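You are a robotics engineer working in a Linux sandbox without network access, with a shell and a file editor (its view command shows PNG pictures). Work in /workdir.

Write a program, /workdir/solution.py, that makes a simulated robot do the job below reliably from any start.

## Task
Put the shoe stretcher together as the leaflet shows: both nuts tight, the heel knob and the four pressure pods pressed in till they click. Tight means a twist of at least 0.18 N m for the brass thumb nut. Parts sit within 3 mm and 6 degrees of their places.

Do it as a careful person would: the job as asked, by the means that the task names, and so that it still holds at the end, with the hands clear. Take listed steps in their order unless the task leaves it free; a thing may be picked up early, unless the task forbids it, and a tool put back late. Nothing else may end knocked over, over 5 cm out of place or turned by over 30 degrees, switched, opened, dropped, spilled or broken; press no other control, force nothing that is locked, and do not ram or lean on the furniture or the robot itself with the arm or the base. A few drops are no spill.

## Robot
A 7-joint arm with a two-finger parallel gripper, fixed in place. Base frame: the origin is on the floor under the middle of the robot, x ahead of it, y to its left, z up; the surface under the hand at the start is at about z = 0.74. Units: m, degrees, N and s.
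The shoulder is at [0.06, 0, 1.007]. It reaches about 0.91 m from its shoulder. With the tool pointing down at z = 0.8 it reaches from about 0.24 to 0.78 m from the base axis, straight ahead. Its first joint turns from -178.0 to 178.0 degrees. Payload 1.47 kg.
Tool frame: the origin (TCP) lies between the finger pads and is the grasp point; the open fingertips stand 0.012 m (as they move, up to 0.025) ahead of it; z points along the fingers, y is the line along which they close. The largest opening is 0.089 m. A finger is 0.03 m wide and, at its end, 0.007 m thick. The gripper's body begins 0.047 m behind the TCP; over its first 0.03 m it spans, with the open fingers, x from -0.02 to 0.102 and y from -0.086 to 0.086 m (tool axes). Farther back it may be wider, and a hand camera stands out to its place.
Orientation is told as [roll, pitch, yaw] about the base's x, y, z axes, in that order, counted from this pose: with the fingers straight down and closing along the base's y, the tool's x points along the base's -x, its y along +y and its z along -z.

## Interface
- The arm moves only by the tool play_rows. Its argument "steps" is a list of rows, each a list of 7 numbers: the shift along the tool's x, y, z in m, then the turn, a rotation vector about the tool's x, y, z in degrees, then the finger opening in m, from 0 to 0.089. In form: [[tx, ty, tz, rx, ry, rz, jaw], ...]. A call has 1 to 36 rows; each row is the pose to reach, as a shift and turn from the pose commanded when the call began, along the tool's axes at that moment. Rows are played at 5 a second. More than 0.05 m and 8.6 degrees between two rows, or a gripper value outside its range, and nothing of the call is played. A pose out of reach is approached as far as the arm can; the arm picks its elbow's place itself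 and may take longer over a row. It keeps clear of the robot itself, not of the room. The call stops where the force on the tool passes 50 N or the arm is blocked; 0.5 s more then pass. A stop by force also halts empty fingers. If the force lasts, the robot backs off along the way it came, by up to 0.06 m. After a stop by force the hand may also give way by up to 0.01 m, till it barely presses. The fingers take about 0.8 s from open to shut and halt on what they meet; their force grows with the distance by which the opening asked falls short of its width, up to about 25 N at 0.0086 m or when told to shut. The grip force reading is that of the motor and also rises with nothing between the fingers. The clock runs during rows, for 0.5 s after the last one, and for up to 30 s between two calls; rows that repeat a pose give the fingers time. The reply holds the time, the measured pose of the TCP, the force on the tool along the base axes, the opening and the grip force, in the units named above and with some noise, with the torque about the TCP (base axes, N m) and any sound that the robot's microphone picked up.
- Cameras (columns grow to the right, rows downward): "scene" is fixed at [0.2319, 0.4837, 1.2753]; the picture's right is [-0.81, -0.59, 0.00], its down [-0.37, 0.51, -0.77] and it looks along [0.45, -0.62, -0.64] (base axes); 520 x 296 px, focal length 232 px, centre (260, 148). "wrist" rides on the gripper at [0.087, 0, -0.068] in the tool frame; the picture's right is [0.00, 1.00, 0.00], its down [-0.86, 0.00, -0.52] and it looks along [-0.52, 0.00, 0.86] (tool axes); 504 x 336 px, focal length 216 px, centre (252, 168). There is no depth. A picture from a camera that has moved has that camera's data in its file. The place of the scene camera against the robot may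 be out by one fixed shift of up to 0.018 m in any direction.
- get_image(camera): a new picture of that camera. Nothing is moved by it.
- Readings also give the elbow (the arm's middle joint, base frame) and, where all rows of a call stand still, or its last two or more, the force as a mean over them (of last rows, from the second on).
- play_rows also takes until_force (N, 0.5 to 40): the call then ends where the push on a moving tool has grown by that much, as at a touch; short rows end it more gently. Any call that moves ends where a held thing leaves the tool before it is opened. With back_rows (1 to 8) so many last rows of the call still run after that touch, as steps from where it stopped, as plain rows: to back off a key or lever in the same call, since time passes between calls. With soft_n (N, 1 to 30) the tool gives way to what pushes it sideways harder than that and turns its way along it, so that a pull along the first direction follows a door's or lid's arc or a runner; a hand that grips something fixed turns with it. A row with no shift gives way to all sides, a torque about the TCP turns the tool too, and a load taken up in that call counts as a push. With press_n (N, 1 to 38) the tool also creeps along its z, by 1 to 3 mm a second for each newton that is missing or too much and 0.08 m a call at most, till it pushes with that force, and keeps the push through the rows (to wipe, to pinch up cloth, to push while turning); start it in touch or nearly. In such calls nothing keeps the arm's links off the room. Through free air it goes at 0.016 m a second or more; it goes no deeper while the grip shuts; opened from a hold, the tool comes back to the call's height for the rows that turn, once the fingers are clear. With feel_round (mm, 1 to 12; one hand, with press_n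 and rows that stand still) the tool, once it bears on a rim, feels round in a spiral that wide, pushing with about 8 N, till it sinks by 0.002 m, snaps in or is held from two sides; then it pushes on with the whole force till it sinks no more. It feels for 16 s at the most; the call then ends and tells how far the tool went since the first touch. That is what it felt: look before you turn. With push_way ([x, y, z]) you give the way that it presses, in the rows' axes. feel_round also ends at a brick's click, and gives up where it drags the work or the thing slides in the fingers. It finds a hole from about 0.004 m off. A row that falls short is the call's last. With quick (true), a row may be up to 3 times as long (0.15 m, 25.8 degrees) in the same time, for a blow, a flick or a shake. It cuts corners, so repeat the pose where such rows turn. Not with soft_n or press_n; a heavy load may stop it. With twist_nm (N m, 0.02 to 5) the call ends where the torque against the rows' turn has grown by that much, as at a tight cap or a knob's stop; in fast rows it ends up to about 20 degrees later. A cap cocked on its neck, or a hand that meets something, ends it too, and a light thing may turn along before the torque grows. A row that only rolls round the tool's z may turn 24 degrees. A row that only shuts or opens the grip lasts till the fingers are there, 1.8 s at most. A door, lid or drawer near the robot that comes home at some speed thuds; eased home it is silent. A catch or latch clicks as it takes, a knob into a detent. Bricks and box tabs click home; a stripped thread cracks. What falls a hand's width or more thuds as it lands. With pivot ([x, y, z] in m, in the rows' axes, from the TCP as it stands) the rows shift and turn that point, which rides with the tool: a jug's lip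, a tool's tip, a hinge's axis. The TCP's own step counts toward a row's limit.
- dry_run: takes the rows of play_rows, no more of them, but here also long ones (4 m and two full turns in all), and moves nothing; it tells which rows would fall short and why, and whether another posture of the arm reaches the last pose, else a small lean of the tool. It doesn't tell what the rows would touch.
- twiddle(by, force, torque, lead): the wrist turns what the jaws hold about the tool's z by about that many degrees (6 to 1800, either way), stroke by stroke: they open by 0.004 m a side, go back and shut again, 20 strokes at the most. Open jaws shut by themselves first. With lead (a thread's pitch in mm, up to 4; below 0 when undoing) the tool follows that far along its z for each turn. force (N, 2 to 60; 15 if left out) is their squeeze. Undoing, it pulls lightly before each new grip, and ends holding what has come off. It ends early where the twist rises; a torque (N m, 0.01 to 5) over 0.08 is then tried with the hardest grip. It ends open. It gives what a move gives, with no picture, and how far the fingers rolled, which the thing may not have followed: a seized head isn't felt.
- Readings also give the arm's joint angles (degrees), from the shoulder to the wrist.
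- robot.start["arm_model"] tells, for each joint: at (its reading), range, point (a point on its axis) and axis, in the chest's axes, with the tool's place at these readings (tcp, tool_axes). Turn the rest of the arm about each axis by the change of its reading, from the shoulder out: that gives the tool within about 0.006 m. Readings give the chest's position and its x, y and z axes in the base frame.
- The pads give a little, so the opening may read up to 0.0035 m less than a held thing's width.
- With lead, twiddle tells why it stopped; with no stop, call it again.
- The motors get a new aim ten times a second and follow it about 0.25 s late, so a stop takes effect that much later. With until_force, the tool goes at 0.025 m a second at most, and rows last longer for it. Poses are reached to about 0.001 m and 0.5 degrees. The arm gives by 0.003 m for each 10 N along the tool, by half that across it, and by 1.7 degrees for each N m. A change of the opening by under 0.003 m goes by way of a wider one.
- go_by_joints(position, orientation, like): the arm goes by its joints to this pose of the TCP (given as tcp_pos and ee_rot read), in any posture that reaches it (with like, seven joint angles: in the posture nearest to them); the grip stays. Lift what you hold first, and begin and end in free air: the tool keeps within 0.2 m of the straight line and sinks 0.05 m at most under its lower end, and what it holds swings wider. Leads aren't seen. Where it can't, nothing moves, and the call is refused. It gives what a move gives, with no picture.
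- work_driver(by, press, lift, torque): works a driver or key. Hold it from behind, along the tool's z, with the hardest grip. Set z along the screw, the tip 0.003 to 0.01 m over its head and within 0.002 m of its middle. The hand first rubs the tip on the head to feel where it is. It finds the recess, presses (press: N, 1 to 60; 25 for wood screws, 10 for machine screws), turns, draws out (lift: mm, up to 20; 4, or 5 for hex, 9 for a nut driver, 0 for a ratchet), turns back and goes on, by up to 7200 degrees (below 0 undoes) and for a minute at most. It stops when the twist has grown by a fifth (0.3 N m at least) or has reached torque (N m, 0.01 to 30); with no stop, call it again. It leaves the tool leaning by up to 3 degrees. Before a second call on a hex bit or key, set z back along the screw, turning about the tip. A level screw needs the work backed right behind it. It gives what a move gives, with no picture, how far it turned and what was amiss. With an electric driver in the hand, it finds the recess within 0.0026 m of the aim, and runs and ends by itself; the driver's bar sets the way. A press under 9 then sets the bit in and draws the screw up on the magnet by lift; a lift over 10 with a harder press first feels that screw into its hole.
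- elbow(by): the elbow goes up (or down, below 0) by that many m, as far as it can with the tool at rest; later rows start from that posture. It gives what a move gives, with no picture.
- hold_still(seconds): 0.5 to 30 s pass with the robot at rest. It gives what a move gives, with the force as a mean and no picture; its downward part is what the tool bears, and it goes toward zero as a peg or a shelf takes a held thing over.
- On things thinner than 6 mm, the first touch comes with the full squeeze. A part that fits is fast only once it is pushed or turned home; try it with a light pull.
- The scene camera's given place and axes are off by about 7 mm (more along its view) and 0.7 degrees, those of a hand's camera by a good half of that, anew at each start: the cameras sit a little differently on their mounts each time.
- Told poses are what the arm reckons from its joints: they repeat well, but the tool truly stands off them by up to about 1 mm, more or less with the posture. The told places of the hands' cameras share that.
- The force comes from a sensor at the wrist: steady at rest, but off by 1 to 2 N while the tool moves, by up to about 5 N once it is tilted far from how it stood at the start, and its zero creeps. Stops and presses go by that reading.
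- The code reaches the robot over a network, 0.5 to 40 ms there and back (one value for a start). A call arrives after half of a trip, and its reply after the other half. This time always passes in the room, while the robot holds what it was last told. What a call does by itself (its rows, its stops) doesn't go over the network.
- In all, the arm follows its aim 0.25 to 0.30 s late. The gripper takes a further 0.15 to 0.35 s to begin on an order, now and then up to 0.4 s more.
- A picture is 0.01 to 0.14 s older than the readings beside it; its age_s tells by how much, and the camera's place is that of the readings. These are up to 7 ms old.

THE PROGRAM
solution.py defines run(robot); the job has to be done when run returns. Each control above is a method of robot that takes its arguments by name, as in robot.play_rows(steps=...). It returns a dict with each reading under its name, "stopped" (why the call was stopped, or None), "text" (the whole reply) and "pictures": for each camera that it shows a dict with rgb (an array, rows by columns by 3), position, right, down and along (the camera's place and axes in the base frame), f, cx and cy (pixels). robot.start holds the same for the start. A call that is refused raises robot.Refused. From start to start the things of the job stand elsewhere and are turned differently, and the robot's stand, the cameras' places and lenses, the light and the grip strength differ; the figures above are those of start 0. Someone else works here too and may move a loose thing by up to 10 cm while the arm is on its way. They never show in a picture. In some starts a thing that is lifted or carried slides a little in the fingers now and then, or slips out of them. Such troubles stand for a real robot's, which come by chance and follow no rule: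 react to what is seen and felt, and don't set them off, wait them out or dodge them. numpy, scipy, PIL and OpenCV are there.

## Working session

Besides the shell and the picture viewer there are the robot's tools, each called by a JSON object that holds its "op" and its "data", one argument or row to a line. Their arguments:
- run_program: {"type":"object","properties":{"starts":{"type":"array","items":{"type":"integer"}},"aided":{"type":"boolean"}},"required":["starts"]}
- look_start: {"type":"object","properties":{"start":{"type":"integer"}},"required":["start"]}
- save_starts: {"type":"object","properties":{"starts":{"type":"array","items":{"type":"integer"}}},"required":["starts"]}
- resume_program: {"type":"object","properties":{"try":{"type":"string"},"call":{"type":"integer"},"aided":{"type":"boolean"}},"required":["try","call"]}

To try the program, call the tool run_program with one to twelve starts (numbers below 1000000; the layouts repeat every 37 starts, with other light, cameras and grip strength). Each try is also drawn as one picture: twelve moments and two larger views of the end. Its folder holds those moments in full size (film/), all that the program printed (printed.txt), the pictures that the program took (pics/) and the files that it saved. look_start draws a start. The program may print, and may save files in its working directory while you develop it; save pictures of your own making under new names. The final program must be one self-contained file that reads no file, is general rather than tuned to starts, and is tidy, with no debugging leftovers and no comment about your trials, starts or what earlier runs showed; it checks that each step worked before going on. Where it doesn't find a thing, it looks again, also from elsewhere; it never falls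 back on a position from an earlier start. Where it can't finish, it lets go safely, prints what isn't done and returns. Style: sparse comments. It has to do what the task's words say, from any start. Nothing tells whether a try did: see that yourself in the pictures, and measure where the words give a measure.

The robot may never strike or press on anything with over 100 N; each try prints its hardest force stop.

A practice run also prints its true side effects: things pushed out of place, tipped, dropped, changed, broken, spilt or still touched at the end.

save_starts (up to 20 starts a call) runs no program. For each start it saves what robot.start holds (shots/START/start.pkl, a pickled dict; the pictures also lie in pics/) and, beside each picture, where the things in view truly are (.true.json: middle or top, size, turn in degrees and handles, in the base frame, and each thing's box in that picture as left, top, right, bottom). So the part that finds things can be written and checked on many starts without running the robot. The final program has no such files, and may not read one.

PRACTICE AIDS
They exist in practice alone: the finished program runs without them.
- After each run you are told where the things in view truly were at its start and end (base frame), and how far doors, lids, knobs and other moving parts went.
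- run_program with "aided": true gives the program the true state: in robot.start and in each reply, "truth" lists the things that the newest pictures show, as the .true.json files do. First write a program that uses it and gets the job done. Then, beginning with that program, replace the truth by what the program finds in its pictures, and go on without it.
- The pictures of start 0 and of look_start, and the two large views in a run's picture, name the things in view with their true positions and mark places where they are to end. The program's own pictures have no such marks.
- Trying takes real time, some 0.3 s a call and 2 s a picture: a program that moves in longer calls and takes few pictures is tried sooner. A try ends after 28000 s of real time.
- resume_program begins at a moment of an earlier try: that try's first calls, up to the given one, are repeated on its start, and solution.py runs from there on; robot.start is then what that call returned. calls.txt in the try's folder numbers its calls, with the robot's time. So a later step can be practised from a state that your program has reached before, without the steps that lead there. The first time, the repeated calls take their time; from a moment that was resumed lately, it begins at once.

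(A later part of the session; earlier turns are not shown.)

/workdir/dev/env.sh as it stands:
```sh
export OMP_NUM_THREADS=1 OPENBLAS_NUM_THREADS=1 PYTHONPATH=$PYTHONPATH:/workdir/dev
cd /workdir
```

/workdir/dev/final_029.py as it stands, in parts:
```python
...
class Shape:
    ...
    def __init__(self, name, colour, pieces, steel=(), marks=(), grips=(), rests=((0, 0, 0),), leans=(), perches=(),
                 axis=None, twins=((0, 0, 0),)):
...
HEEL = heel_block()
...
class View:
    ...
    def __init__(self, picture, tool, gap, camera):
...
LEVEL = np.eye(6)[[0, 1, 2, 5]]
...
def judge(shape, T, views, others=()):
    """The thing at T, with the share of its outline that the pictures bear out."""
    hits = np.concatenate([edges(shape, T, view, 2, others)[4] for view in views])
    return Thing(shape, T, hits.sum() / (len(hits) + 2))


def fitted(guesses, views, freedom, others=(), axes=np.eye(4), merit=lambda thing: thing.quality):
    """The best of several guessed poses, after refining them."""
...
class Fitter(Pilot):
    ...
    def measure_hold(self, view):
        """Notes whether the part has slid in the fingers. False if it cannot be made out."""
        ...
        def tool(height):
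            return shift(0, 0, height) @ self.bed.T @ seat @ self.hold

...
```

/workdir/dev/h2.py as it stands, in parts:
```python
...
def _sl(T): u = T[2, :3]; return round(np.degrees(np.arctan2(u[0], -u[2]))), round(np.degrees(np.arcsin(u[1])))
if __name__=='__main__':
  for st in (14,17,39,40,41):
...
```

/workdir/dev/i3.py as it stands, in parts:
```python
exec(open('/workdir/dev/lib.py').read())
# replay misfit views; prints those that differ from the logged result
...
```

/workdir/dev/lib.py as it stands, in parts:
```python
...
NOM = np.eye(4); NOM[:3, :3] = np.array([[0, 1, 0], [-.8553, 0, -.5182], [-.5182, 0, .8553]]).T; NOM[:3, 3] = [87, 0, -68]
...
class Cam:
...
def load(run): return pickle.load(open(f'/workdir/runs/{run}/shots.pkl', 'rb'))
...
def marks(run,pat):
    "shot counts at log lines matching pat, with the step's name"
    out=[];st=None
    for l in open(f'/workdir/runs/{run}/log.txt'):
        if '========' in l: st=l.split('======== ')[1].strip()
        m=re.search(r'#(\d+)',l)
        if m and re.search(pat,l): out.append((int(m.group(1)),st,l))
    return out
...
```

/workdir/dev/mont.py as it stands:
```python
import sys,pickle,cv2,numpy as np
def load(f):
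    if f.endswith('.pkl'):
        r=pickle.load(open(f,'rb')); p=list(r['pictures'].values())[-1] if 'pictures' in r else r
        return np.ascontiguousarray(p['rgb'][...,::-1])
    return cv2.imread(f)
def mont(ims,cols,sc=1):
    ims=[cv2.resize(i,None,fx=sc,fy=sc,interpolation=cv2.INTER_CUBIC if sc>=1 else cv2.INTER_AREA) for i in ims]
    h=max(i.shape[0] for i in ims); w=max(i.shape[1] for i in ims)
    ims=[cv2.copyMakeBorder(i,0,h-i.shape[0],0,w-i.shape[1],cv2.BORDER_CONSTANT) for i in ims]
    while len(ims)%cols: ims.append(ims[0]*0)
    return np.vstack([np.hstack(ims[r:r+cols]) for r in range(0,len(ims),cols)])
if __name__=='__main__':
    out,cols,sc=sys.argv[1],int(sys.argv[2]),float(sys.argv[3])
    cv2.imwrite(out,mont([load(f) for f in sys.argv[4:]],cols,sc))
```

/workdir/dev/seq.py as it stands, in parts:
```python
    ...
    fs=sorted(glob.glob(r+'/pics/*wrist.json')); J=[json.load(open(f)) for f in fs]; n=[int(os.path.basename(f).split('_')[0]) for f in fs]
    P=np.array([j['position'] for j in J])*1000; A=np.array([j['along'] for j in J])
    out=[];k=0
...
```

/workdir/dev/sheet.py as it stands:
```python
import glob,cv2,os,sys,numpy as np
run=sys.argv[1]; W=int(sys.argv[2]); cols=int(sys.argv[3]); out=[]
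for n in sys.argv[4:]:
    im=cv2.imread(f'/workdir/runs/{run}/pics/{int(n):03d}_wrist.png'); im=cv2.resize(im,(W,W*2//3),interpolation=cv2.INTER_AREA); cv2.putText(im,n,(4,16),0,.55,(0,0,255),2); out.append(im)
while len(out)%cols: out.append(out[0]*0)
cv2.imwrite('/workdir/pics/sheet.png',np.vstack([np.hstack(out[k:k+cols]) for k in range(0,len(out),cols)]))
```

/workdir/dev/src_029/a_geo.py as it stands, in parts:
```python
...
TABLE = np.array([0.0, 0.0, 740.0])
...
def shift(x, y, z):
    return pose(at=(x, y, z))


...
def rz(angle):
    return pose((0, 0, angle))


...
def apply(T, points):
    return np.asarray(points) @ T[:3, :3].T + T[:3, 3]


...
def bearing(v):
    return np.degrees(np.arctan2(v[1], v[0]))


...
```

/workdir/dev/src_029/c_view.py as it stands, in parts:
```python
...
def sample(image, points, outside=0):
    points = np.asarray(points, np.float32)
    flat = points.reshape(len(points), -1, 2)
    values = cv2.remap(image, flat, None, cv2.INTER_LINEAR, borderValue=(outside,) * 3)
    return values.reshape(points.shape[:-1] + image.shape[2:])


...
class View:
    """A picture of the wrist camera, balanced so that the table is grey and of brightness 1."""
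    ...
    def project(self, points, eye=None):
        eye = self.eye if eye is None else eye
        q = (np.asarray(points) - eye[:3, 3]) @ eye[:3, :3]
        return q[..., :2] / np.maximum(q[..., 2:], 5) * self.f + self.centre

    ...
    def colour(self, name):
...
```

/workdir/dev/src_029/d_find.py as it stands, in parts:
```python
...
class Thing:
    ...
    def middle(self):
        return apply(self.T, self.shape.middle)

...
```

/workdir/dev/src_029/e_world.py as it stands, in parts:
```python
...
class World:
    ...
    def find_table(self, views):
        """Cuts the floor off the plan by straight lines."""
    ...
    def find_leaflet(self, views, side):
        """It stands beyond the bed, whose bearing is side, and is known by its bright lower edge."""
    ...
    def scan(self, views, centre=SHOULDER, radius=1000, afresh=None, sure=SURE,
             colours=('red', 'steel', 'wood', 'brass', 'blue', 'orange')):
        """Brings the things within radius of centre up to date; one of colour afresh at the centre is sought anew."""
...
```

View /workdir/pics/sheet.png

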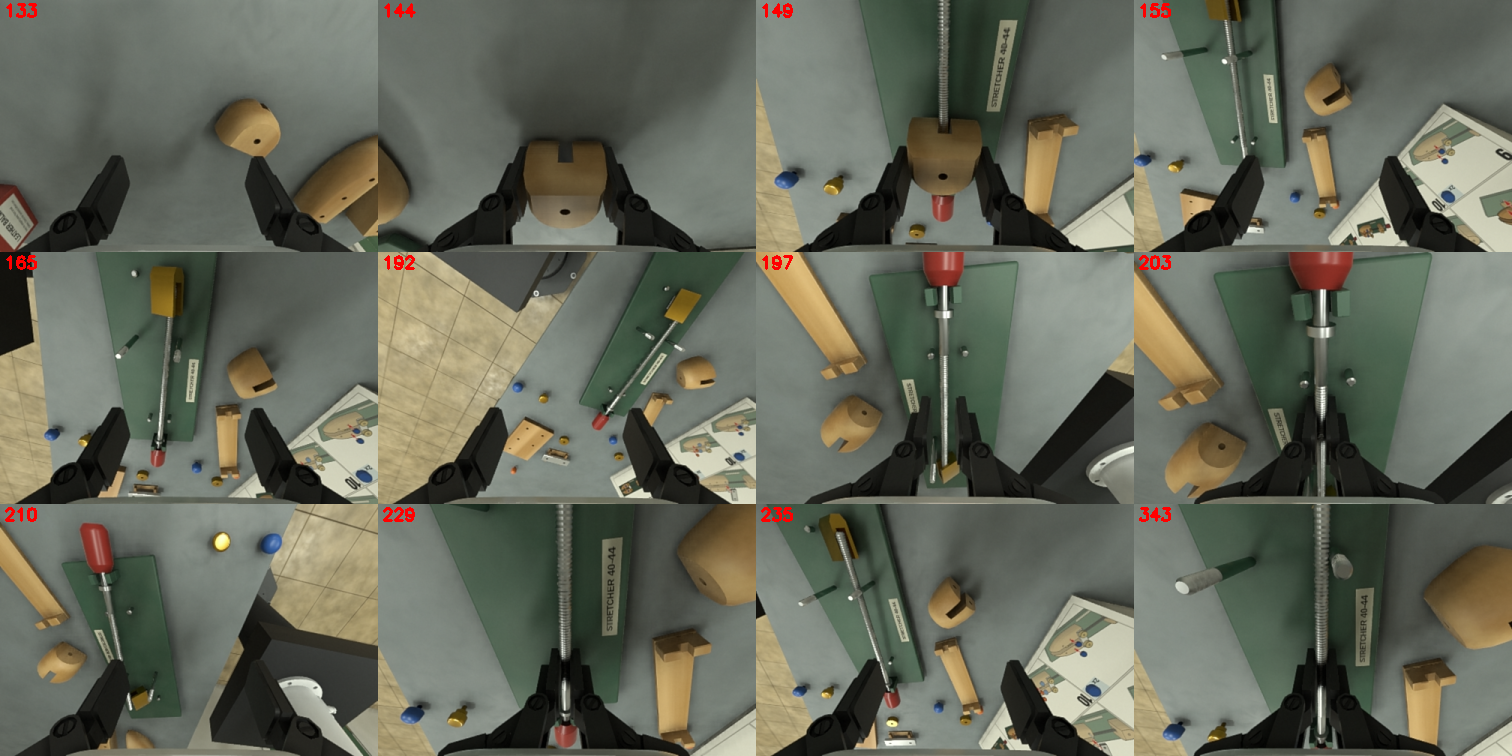

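```bash
cd /workdir && . dev/env.sh; python dev/sheet.py 031_start120 378 4 092 097 101 104 111 116 126 128; sed -n '96,150p' runs/031_start120/calls.txt | awk '{printf "%s %s %s; ", $1,$2,substr($4,1,4)}'; grep -v "play_rows$\|get_image$" runs/031_start120/calls.txt | head -20
```

```text
96 162.6 play; 97 162.6 get_; 98 164.2 play; 99 165.2 play; 100 166.1 play; 101 167.1 play; 102 169.9 play; 103 171.4 play; 104 173.0 play; 105 175.1 play; 106 175.1 get_; 107 177.4 play; 108 177.4 get_; 109 180.6 play; 110 180.7 get_; 111 182.3 play; 112 182.3 get_; 113 183.8 play; 114 183.8 get_; 115 192.8 play; 116 192.8 get_; 117 196.0 play; 118 196.9 play; 119 197.9 play; 120 198.9 play; 121 201.0 play; 122 201.0 get_; 123 202.6 play; 124 207.8 play; 125 208.8 play; 126 208.8 get_; 127 210.2 play; 128 211.8 play; 129 214.3 play; 130 215.9 play; 131 217.6 play; 132 217.6 get_; 133 219.7 play; 134 219.7 get_; 135 221.4 play; 136 221.4 get_; 137 231.4 play; 138 231.4 get_; 139 233.3 play; 140 233.3 get_; 141 234.9 play; 142 235.0 get_; 143 240.5 play; 144 240.5 get_; 145 242.2 play; 146 242.2 get_; 147 249.5 play; 148 249.6 get_; 149 250.9 elbo; 150 252.6 play; 1 3.3 s go_by_joints
50 96.3 s elbow
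149 250.9 s elbow
317 505.8 s elbow
447 703.8 s elbow
553 857.6 s elbow
560 866.6 s elbow
```

View /workdir/pics/sheet.png

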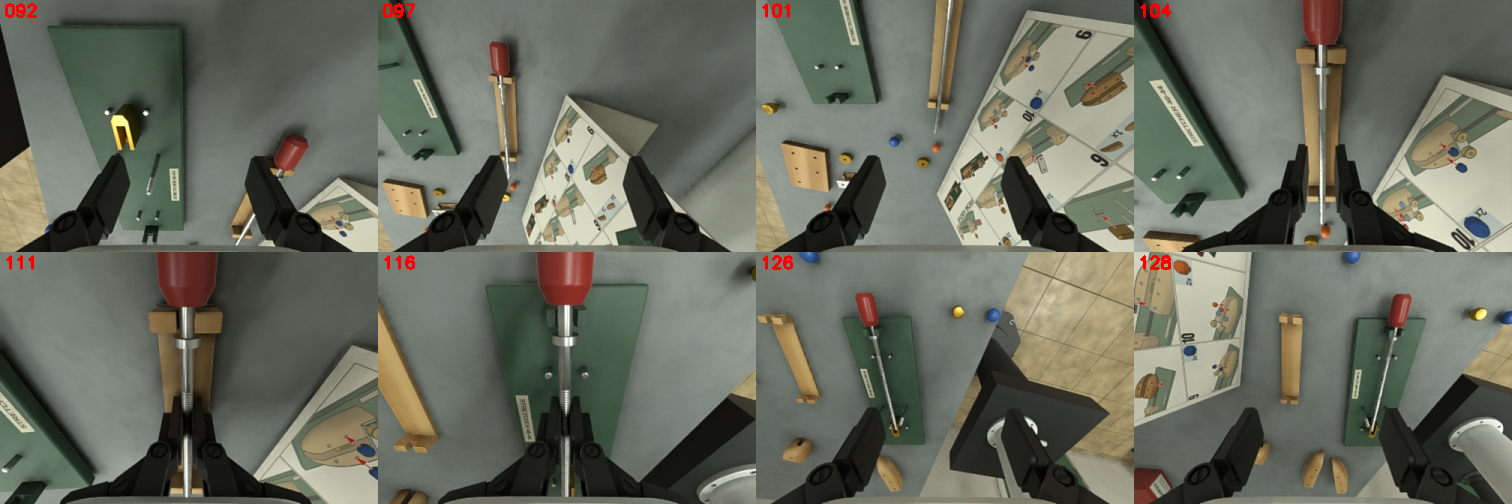

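```bash
cd /workdir && . dev/env.sh; cat > dev/j1.py <<'E'
exec(open('/workdir/dev/lib.py').read())
import json,os
def fview(f):
    j=json.load(open(f.replace('.png','.json'))); j['rgb']=cv2.imread(f)[...,::-1]
    eye=shift(*np.array(j['position'])*1000-TABLE); eye[:3,:3]=Rotation.from_matrix(np.transpose([j[k] for k in ('right','down','along')])).as_matrix()
    return View(j,eye@inv(NOM),89,Cam(NOM))
if __name__=='__main__':
  A=shift(563,-67,0)@rz(-80); B=shift(541,-170,0)@rz(-61); out=[]
  for f in sorted(glob.glob('runs/031_start120/pics/*wrist.png'))[38:]:
    v=fview(f); s=[]
    for T in A,B:
        p=v.project(apply(T,[(x,0,6) for x in range(-70,71,10)])); fr=sample(v.free,p)>.5
        s.append(f'{sample(v.colour("wood"),p)[fr].mean()*9:.0f}' if fr.sum()>7 else '-')
    if s!=['-','-']: out.append(os.path.basename(f)[:3]+':'+''.join(s))
  print(' '.join(out[:75]))
E
python dev/j1.py
```

```text
149:0- 155:09 158:09 160:09 163:09 165:09 167:09 169:09 171:3- 177:0- 179:09 181:-9 184:0- 186:09 188:09 190:09 192:0- 194:09 197:09 210:09 212:09 214:0- 216:09 218:09 220:0- 223:0- 235:09 238:09 240:09 242:09 244:09 246:09 248:0- 252:09 254:09 256:09 258:09 266:-9 272:0- 274:09 276:0- 278:09 281:09 283:0- 285:0- 298:09 300:09 302:0- 304:09 306:09 308:0- 310:09 318:09 324:09 326:09 328:0- 330:09 332:09 334:0- 337:0- 349:09 351:09 353:09 357:09 359:09 361:09 363:09 369:09 376:09 378:09 380:0- 382:09 384:09 386:0- 388:0-
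```

```bash
cd /workdir && . dev/env.sh; sed -i 's/\[38:\]/[20:39]/' dev/j1.py; python dev/j1.py; for n in 104 111 116 126 128 131 133 135 138 144 149 155; do echo $n $(cut -c1-140 runs/031_start120/pics/${n}_wrist.json); done; sed -n '78,135p' runs/031_start120/calls.txt | awk '{printf "%s %s %s; ", $1,$2,substr($4,1,4)}'; python dev/sheet.py 031_start120 504 3 111 116 126
```

```text
062:9- 069:8- 092:-0 094:9- 097:0- 099:10 101:00 104:00 111:0- 116:9- 126:90 128:90
104 {"position": [0.546, 0.0297, 0.8836], "right": [0.9855, 0.1697, -0.0038], "down": [0.1471, -0.842, 0.519], "along": [0.0849, -0.512, -0.8548
111 {"position": [0.5465, 0.0297, 0.8393], "right": [0.9854, 0.1703, -0.0042], "down": [0.1482, -0.8445, 0.5148], "along": [0.0842, -0.5078, -0.
116 {"position": [0.4188, -0.1991, 0.8754], "right": [-0.9598, -0.2806, -0.0012], "down": [-0.2401, 0.8193, 0.5206], "along": [-0.1451, 0.5, -0.
126 {"position": [0.3228, -0.2809, 1.0243], "right": [-0.9611, -0.2764, -0.0014], "down": [-0.2363, 0.819, 0.5228], "along": [-0.1433, 0.5027, -
128 {"position": [0.5445, -0.2137, 1.0249], "right": [-0.9574, -0.2889, 0.0079], "down": [-0.2438, 0.8221, 0.5144], "along": [-0.1551, 0.4906, -
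131 {"position": [0.5577, 0.1066, 0.9026], "right": [-0.9566, -0.2916, -0.0016], "down": [-0.2506, 0.8191, 0.5161], "along": [-0.1492, 0.494, -0
133 {"position": [0.6812, 0.1427, 0.9003], "right": [-0.9578, -0.2875, -0.0], "down": [-0.2453, 0.8168, 0.5222], "along": [-0.1501, 0.5002, -0.8
135 {"position": [0.5994, 0.1909, 0.9026], "right": [-0.9578, -0.2876, 0.0045], "down": [-0.2446, 0.8227, 0.5133], "along": [-0.1514, 0.4905, -0
138 {"position": [0.6102, 0.2995, 0.8795], "right": [0.9853, -0.1709, -0.0042], "down": [-0.1442, -0.8441, 0.5165], "along": [-0.0918, -0.5083,
144 {"position": [0.6085, 0.2993, 0.835], "right": [0.9863, -0.1647, 0.006], "down": [-0.1439, -0.8427, 0.5189], "along": [-0.0804, -0.5126, -0.
149 {"position": [0.373, -0.0508, 0.8826], "right": [0.9569, 0.2904, 0.0029], "down": [0.248, -0.8224, 0.5121], "along": [0.1511, -0.4893, -0.85
155 {"position": [0.4627, 0.0397, 0.9559], "right": [0.9369, 0.3496, -0.0063], "down": [0.3024, -0.8012, 0.5164], "along": [0.1755, -0.4856, -0.
78 133.0 play; 79 133.0 get_; 80 136.6 play; 81 136.6 get_; 82 138.9 play; 83 138.9 get_; 84 140.8 play; 85 140.8 get_; 86 145.9 play; 87 145.9 get_; 88 149.1 play; 89 150.1 play; 90 151.0 play; 91 152.0 play; 92 153.8 play; 93 153.8 get_; 94 155.4 play; 95 161.4 play; 96 162.6 play; 97 162.6 get_; 98 164.2 play; 99 165.2 play; 100 166.1 play; 101 167.1 play; 102 169.9 play; 103 171.4 play; 104 173.0 play; 105 175.1 play; 106 175.1 get_; 107 177.4 play; 108 177.4 get_; 109 180.6 play; 110 180.7 get_; 111 182.3 play; 112 182.3 get_; 113 183.8 play; 114 183.8 get_; 115 192.8 play; 116 192.8 get_; 117 196.0 play; 118 196.9 play; 119 197.9 play; 120 198.9 play; 121 201.0 play; 122 201.0 get_; 123 202.6 play; 124 207.8 play; 125 208.8 play; 126 208.8 get_; 127 210.2 play; 128 211.8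 play; 129 214.3 play; 130 215.9 play; 131 217.6 play; 132 217.6 get_; 133 219.7 play; 134 219.7 get_; 135 221.4 play; 
```

View /workdir/pics/sheet.png

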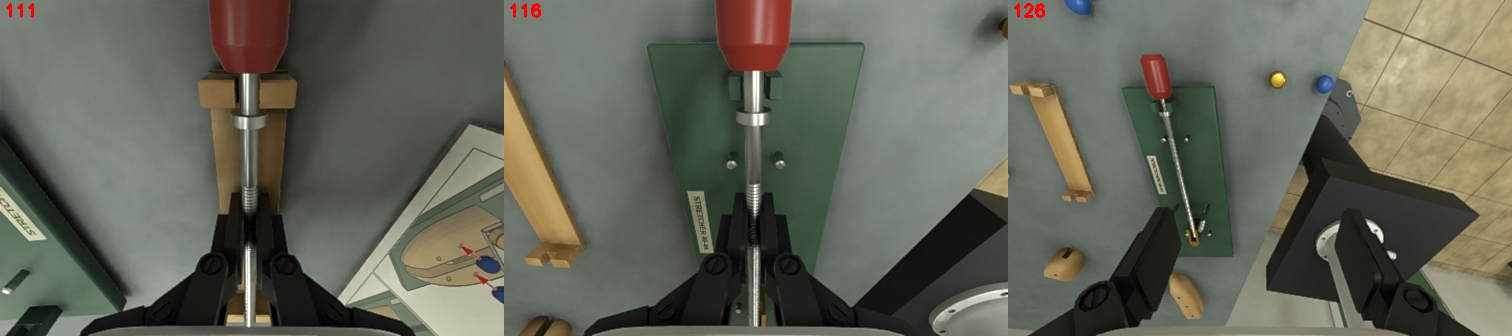

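```bash
cd /workdir && cat > solution.py <<'E'
def run(robot):
    s = robot.start
    print({k: s[k] for k in s if k in ('stopped', 'tcp_pos', 'ee_rot', 'finger_gap', 'heard', 'stops so far', 'force')})
    r = robot.get_image(camera='scene'); w = robot.get_image(camera='wrist')
    for t in {t['name']: t for t in r['truth'] + w['truth']}.values():
        if any(n in t['name'] for n in ('heel b', 'spindle', 'wedge')): print(t['name'], t.get('centre'), t.get('yaw'), t.get('tilt'))
E
. dev/env.sh; cat > dev/j2.py <<'E'
exec(open('/workdir/dev/j1.py').read().replace("__name__=='__main__'","0"))
fs=sorted(glob.glob('runs/031_start120/pics/*wrist.png'))
far=[fview(f) for f in fs[2:11]]
W=World(); W.find_table(far); W.find_leaflet(far,-8); W.scan(far,radius=750,colours=['green']); W.scan(far)
for t in W.things: print(t.shape.name,t.middle.round(),round(bearing(t.T[:3,0])),round(t.quality,2))
print(W.puzzles)
pickle.dump(dict(table=W.table,bare=W.bare,things=[(t.shape.name,t.T,t.mounted) for t in W.things],puzzles=W.puzzles),open('/tmp/w120.pk','wb'))
E
python dev/j2.py
```

```text
leaflet [ 738. -196.  132.] 0 0.0
stretcher bed [370. -40.  36.] 106 0.74
spindle [562. -71.   9.] -80 0.63
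link [ 438. -417.    4.] 13 0.75
spindle rest [559. -67.  12.] -80 0.51
heel knob [ 293. -244.   11.] 1 0.53
blue pod [ 234. -255.   11.] 100 0.68
orange pod [ 599. -250.   10.] 179 0.52
[('red', array([912.43, 500.9 ,  14.  ])), ('red', array([907.56, 419.13,  14.  ])), ('wood', array([ 332.43, -393.91,   14.  ])), ('wood', array([339.31, 270.68,  14.  ])), ('wood', array([431.86, 257.45,  14.  ])), ('wood', array([594.07, 209.98,  14.  ])), ('wood', array([ 548.8 , -799.35,   14.  ])), ('wood', array([ 438.78, -383.26,   14.  ])), ('wood', array([ 340., -806.,   14.])), ('brass', array([652.  ,  96.86,  14.  ])), ('brass', array([ 578.53, -302.45,   14.  ])), ('brass', array([ 412.97, -334.61,   14.  ])), ('blue', array([ 509.06, -255.76,   14.  ])), ('orange', array([ 367.96, -534.28,   14.  ]))]
```

{"op": "resume_program", "data": {
  "try": "031_start120",
  "call": 123,
  "aided": true
}}

```text
start 120: the program ran to its end; ended at 203 s after 2 calls; force stops 0; side effects: stretcher heel is still touched; picture: runs/032_start120/film.png
truly, at the start (base frame, m): stretcher bed middle [0.371, -0.042, 0.776], turned 107.0 degrees; brass wedge middle [0.657, 0.097, 0.753], turned 8.0 degrees; screw spindle middle [0.564, -0.071, 0.76], turned -80.0 degrees; heel block middle [0.594, 0.206, 0.762], turned 80.0 degrees; hinge link middle [0.439, -0.415, 0.754], turned -77.0 degrees; left toe block middle [0.437, 0.248, 0.758], turned -87.0 degrees; right toe block middle [0.339, 0.259, 0.758], turned -66.0 degrees; brass thumb nut middle [0.585, -0.304, 0.745], turned 106.0 degrees; blue pressure pod middle [0.235, -0.257, 0.75], turned -173.0 degrees; orange pressure pod middle [0.369, -0.54, 0.75], turned 116.0 degrees; brass thumb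 nut middle [0.416, -0.342, 0.745], turned -44.0 degrees; blue pressure pod middle [0.514, -0.259, 0.75], turned -121.0 degrees; orange pressure pod middle [0.601, -0.248, 0.75], turned -104.0 degrees; heel knob middle [0.292, -0.246, 0.751], turned 66.0 degrees; pod rack middle [0.333, -0.4, 0.747], turned -90.0 degrees; link rest middle [0.439, -0.415, 0.745], turned -77.0 degrees
truly, at the end (base frame, m): stretcher bed middle [0.371, -0.042, 0.776], turned 107.0 degrees; brass wedge middle [0.35, 0.03, 0.768], turned 107.0 degrees; screw spindle middle [0.39, -0.1, 0.773], turned 107.0 degrees; heel block middle [0.594, 0.207, 0.777], turned 80.0 degrees; hinge link middle [0.439, -0.415, 0.754], turned -77.0 degrees; left toe block middle [0.437, 0.248, 0.758], turned -87.0 degrees; right toe block middle [0.339, 0.259, 0.758], turned -66.0 degrees; spindle rest middle [0.563, -0.067, 0.752], turned -80.0 degrees; leather balm carton middle [0.908, 0.48, 0.77], turned -82.0 degrees; leaflet middle [0.747, -0.196, 0.873], turned -92.0 degrees
{'stopped': None, 'tcp_pos': [0.5954, 0.214, 0.7831], 'ee_rot': [0.5, -0.1, -99.5], 'force': [-0.3, -0.1, -0.3], 'finger_gap': 0.054}
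brass wedge [0.35, 0.03, 0.768] 107.0 0
screw spindle [0.39, -0.1, 0.773] 107.0 11
heel block [0.594, 0.207, 0.777] 80.0 0
spindle rest [0.563, -0.067, 0.752] -80.0 0
```

{"op": "resume_program", "data": {
  "try": "031_start120",
  "call": 124,
  "aided": true
}}

```text
start 120: the program ran to its end; ended at 208 s after 2 calls; force stops 0; side effects: stretcher heel is still touched; picture: runs/033_start120/film.png
truly, at the start (base frame, m): stretcher bed middle [0.371, -0.042, 0.776], turned 107.0 degrees; brass wedge middle [0.657, 0.097, 0.753], turned 8.0 degrees; screw spindle middle [0.564, -0.071, 0.76], turned -80.0 degrees; heel block middle [0.594, 0.206, 0.762], turned 80.0 degrees; hinge link middle [0.439, -0.415, 0.754], turned -77.0 degrees; left toe block middle [0.437, 0.248, 0.758], turned -87.0 degrees; right toe block middle [0.339, 0.259, 0.758], turned -66.0 degrees; brass thumb nut middle [0.585, -0.304, 0.745], turned 106.0 degrees; blue pressure pod middle [0.235, -0.257, 0.75], turned -173.0 degrees; orange pressure pod middle [0.369, -0.54, 0.75], turned 116.0 degrees; brass thumb nut middle [0.416, -0.342, 0.745], turned -44.0 degrees; blue pressure pod middle [0.514, -0.259, 0.75], turned -121.0 degrees; orange pressure pod middle [0.601, -0.248, 0.75], turned -104.0 degrees; heel knob middle [0.292, -0.246, 0.751], turned 66.0 degrees; pod rack middle [0.333, -0.4, 0.747], turned -90.0 degrees; link rest middle [0.439, -0.415, 0.745], turned -77.0 degrees
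truly, at the end (base frame, m): stretcher bed middle [0.371, -0.042, 0.776], turned 107.0 degrees; brass wedge middle [0.349, 0.029, 0.768], turned 107.0 degrees; screw spindle middle [0.389, -0.101, 0.773], turned 107.0 degrees; heel block middle [0.397, -0.13, 0.793], turned 104.0 degrees; left toe block middle [0.437, 0.248, 0.758], turned -87.0 degrees; right toe block middle [0.339, 0.259, 0.758], turned -66.0 degrees; blue pressure pod middle [0.235, -0.257, 0.75], turned -173.0 degrees; brass thumb nut middle [0.416, -0.342, 0.745], turned -44.0 degrees; heel knob middle [0.292, -0.246, 0.751], turned 66.0 degrees; spindle rest middle [0.54, -0.169, 0.752], turned -61.0 degrees; pod rack middle [0.333, -0.4, 0.747], turned -90.0 degrees; link rest middle [0.439, -0.415, 0.745], turned -77.0 degrees; leaflet middle [0.747, -0.196, 0.873], turned -92.0 degrees
{'stopped': None, 'tcp_pos': [0.3986, -0.1328, 0.8165], 'ee_rot': [0.4, -0.3, -72.8], 'force': [1.1, 0.2, 1.1], 'finger_gap': 0.0525}
brass wedge [0.349, 0.029, 0.768] 107.0 0
screw spindle [0.389, -0.101, 0.773] 107.0 23
heel block [0.397, -0.13, 0.793] 104.0 1
spindle rest [0.54, -0.169, 0.752] -61.0 0
```

```bash
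cd /workdir && cp dev/final_029.py solution.py; . dev/env.sh; cat > dev/j3.py <<'E'
exec(open('/workdir/dev/j1.py').read().replace("__name__=='__main__'","0"))
from collections import defaultdict
Q=defaultdict(list); G=defaultdict(list)
for r in sum((runs(p) for p in ['019*','020*','022*','026*','028*','030*']),[]):
    try: S=_shots(r)
    except Exception: continue
    g=None
    for n,st,l in marks(r,'pick ->|measure_hold ->'):
        if 'pick' in l: g=float(re.search(r'gap (\S+)',l).group(1)); continue
        nm=S[n-1]['held'][0]; q=float(re.findall(r' q(\d\.\d+)',l)[-1]); m=re.search(r'TRUE d\[(.*?)\]',l); e=norm([float(x) for x in m.group(1).split()]) if m else -1
        Q[nm].append((q,round(float(e),1))); G[nm].append((round(S[n-1]['gap']-g,1),q,round(float(e),1)))
for k in Q: print(k,len(Q[k]),'q',sorted(Q[k])[:6],'gap',sorted(G[k])[:3])
f='runs/031_start120/pics/%d_wrist.png'
a,b=fview(f%144),fview(f%149)
for v,g in (a,54),(b,52.5): v.__init__(dict(rgb=cv2.imread(f%(144 if v is a else 149))[...,::-1],f=v.f,cx=252,cy=168),v.tool,g,v.camera)
t=fitted([(HEEL,shift(594,207,22.5)@rz(80)@shift(*-HEEL.middle))],[a],LEVEL); print(t.quality,t.middle)
F=Fitter.__new__(Fitter); F.held=t; F.width=54; F.hold=inv(t.T)@a.tool; F.arm=Cam(NOM); F.arm.T=b.tool
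print(judge(HEEL,b.tool@inv(F.hold),[b]).quality, apply(b.tool@inv(F.hold),HEEL.middle)); print(F.measure_hold(b), judge(HEEL,b.tool@inv(F.hold),[b]).quality, apply(b.tool@inv(F.hold),HEEL.middle))
E
python dev/j3.py
```

```text
wedge 55 q [(0.21, 0.7), (0.21, 0.8), (0.29, 0.9), (0.43, 0.9), (0.43, 1.4), (0.44, 0.4)] gap [(0.0, 0.21, 0.7), (0.0, 0.21, 0.8), (0.0, 0.29, 0.9)]
spindle 49 q [(0.51, 1.2), (0.52, 6.7), (0.53, 4.8), (0.57, 7.8), (0.59, 0.5), (0.6, 0.4)] gap [(-0.3, 0.57, 7.8), (-0.3, 0.6, 3.8), (0.0, 0.51, 1.2)]
heel block 51 q [(0.14, 15.1), (0.49, 1.6), (0.49, 2.5), (0.5, 1.3), (0.51, 1.2), (0.52, 1.9)] gap [(-1.2, 0.14, 15.1), (-0.4, 0.69, 0.8), (0.0, 0.49, 1.6)]
left toe block 59 q [(0.12, 7.1), (0.12, 11.2), (0.49, 0.9), (0.59, 0.8), (0.6, 1.4), (0.63, 0.5)] gap [(-0.7, 0.12, 7.1), (-0.7, 0.12, 11.2), (-0.7, 0.49, 0.9)]
right toe block 51 q [(0.47, 0.9), (0.5, 1.1), (0.53, 0.8), (0.56, 1.2), (0.58, 0.8), (0.6, 1.4)] gap [(-0.7, 0.63, 1.2), (-0.2, 0.47, 0.9), (0.0, 0.53, 0.8)]
link 43 q [(0.65, 1.4), (0.71, 1.6), (0.73, 0.3), (0.73, 0.5), (0.74, 1.3), (0.77, 1.3)] gap [(0.0, 0.65, 1.4), (0.0, 0.71, 1.6), (0.0, 0.73, 0.3)]
thumb nut 74 q [(0.64, 0.8), (0.65, 1.4), (0.67, 1.1), (0.71, 0.9), (0.71, 1.4), (0.72, 0.7)] gap [(0.0, 0.64, 0.8), (0.0, 0.65, 1.4), (0.0, 0.67, 1.1)]
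heel knob 38 q [(0.5, 0.6), (0.54, 0.3), (0.61, 1.6), (0.62, 0.6), (0.62, 0.8), (0.62, 1.4)] gap [(-0.0, 0.5, 0.6), (0.0, 0.54, 0.3), (0.0, 0.61, 1.6)]
blue pod 91 q [(0.4, 1.4), (0.5, 1.0), (0.5, 1.2), (0.52, 0.8), (0.53, 0.7), (0.53, 0.7)] gap [(-0.3, 0.65, 1.2), (0.0, 0.4, 1.4), (0.0, 0.5, 1.0)]
orange pod 69 q [(0.24, 0.8), (0.4, 1.2), (0.44, 1.4), (0.46, 2.3), (0.47, 1.3), (0.49, 1.5)] gap [(-0.4, 0.61, 0.8), (0.0, 0.24, 0.8), (0.0, 0.4, 1.2)]
0.6067495720010075 [591.53 202.59  15.25]
0.021054531800971804 [ 400.32 -144.45   62.08]
False 0.021054531800971804 [ 400.32 -144.45   62.08]
```

```bash
cd /workdir && cp runs/032_start120/solution.py solution.py
```

```text
(no output)
```

{"op": "resume_program", "data": {
  "try": "031_start120",
  "call": 128,
  "aided": true
}}

```text
start 120: the program ran to its end; ended at 212 s after 2 calls; force stops 1, the hardest at 50 N; side effects: stretcher heel is still touched; picture: runs/034_start120/film.png
truly, at the start (base frame, m): stretcher bed middle [0.371, -0.042, 0.776], turned 107.0 degrees; brass wedge middle [0.657, 0.097, 0.753], turned 8.0 degrees; screw spindle middle [0.564, -0.071, 0.76], turned -80.0 degrees; heel block middle [0.594, 0.206, 0.762], turned 80.0 degrees; hinge link middle [0.439, -0.415, 0.754], turned -77.0 degrees; left toe block middle [0.437, 0.248, 0.758], turned -87.0 degrees; right toe block middle [0.339, 0.259, 0.758], turned -66.0 degrees; brass thumb nut middle [0.585, -0.304, 0.745], turned 106.0 degrees; blue pressure pod middle [0.235, -0.257, 0.75], turned -173.0 degrees; orange pressure pod middle [0.369, -0.54, 0.75], turned 116.0 degrees; brass thumb nut middle [0.416, -0.342, 0.745], turned -44.0 degrees; blue pressure pod middle [0.514, -0.259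, 0.75], turned -121.0 degrees; orange pressure pod middle [0.601, -0.248, 0.75], turned -104.0 degrees; heel knob middle [0.292, -0.246, 0.751], turned 66.0 degrees; pod rack middle [0.333, -0.4, 0.747], turned -90.0 degrees; link rest middle [0.439, -0.415, 0.745], turned -77.0 degrees
truly, at the end (base frame, m): stretcher bed middle [0.372, -0.042, 0.776], turned 107.0 degrees; brass wedge middle [0.366, 0.035, 0.771], turned 108.0 degrees; screw spindle middle [0.398, -0.095, 0.772], turned 101.0 degrees; heel block middle [0.412, -0.11, 0.79], turned 106.0 degrees; hinge link middle [0.439, -0.415, 0.754], turned -77.0 degrees; left toe block middle [0.437, 0.248, 0.758], turned -87.0 degrees; right toe block middle [0.339, 0.259, 0.758], turned -66.0 degrees; brass thumb nut middle [0.585, -0.304, 0.745], turned 106.0 degrees; blue pressure pod middle [0.235, -0.257, 0.75], turned -173.0 degrees; brass thumb nut middle [0.416, -0.342, 0.745], turned -44.0 degrees; blue pressure pod middle [0.514, -0.259, 0.75], turned -121.0 degrees; heel knob middle [0.292, -0.246, 0.751], turned 66.0 degrees; spindle rest middle [0.54, -0.169, 0.752], turned -61.0 degrees; pod rack middle [0.333, -0.4, 0.747], turned -90.0 degrees; link rest middle [0.439, -0.415, 0.745], turned -77.0 degrees; leaflet middle [0.747, -0.196, 0.873], turned -92.0 degrees
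{'stopped': 'stopped in row 4: the force on the tool passed its limit at 50 N (the readings are from after the stop); the commanded pose is now the measured one', 'tcp_pos': [0.415, -0.1112, 0.8256], 'ee_rot': [-1.0, 0.5, -69.4], 'force': [0.2, 2.0, 12.4], 'finger_gap': 0.0465, 'stops so far': '1, the hardest at 50 N'}
brass wedge [0.366, 0.035, 0.771] 108.0 89
screw spindle [0.398, -0.095, 0.772] 101.0 11
heel block [0.412, -0.11, 0.79] 106.0 30
spindle rest [0.54, -0.169, 0.752] -61.0 0
```

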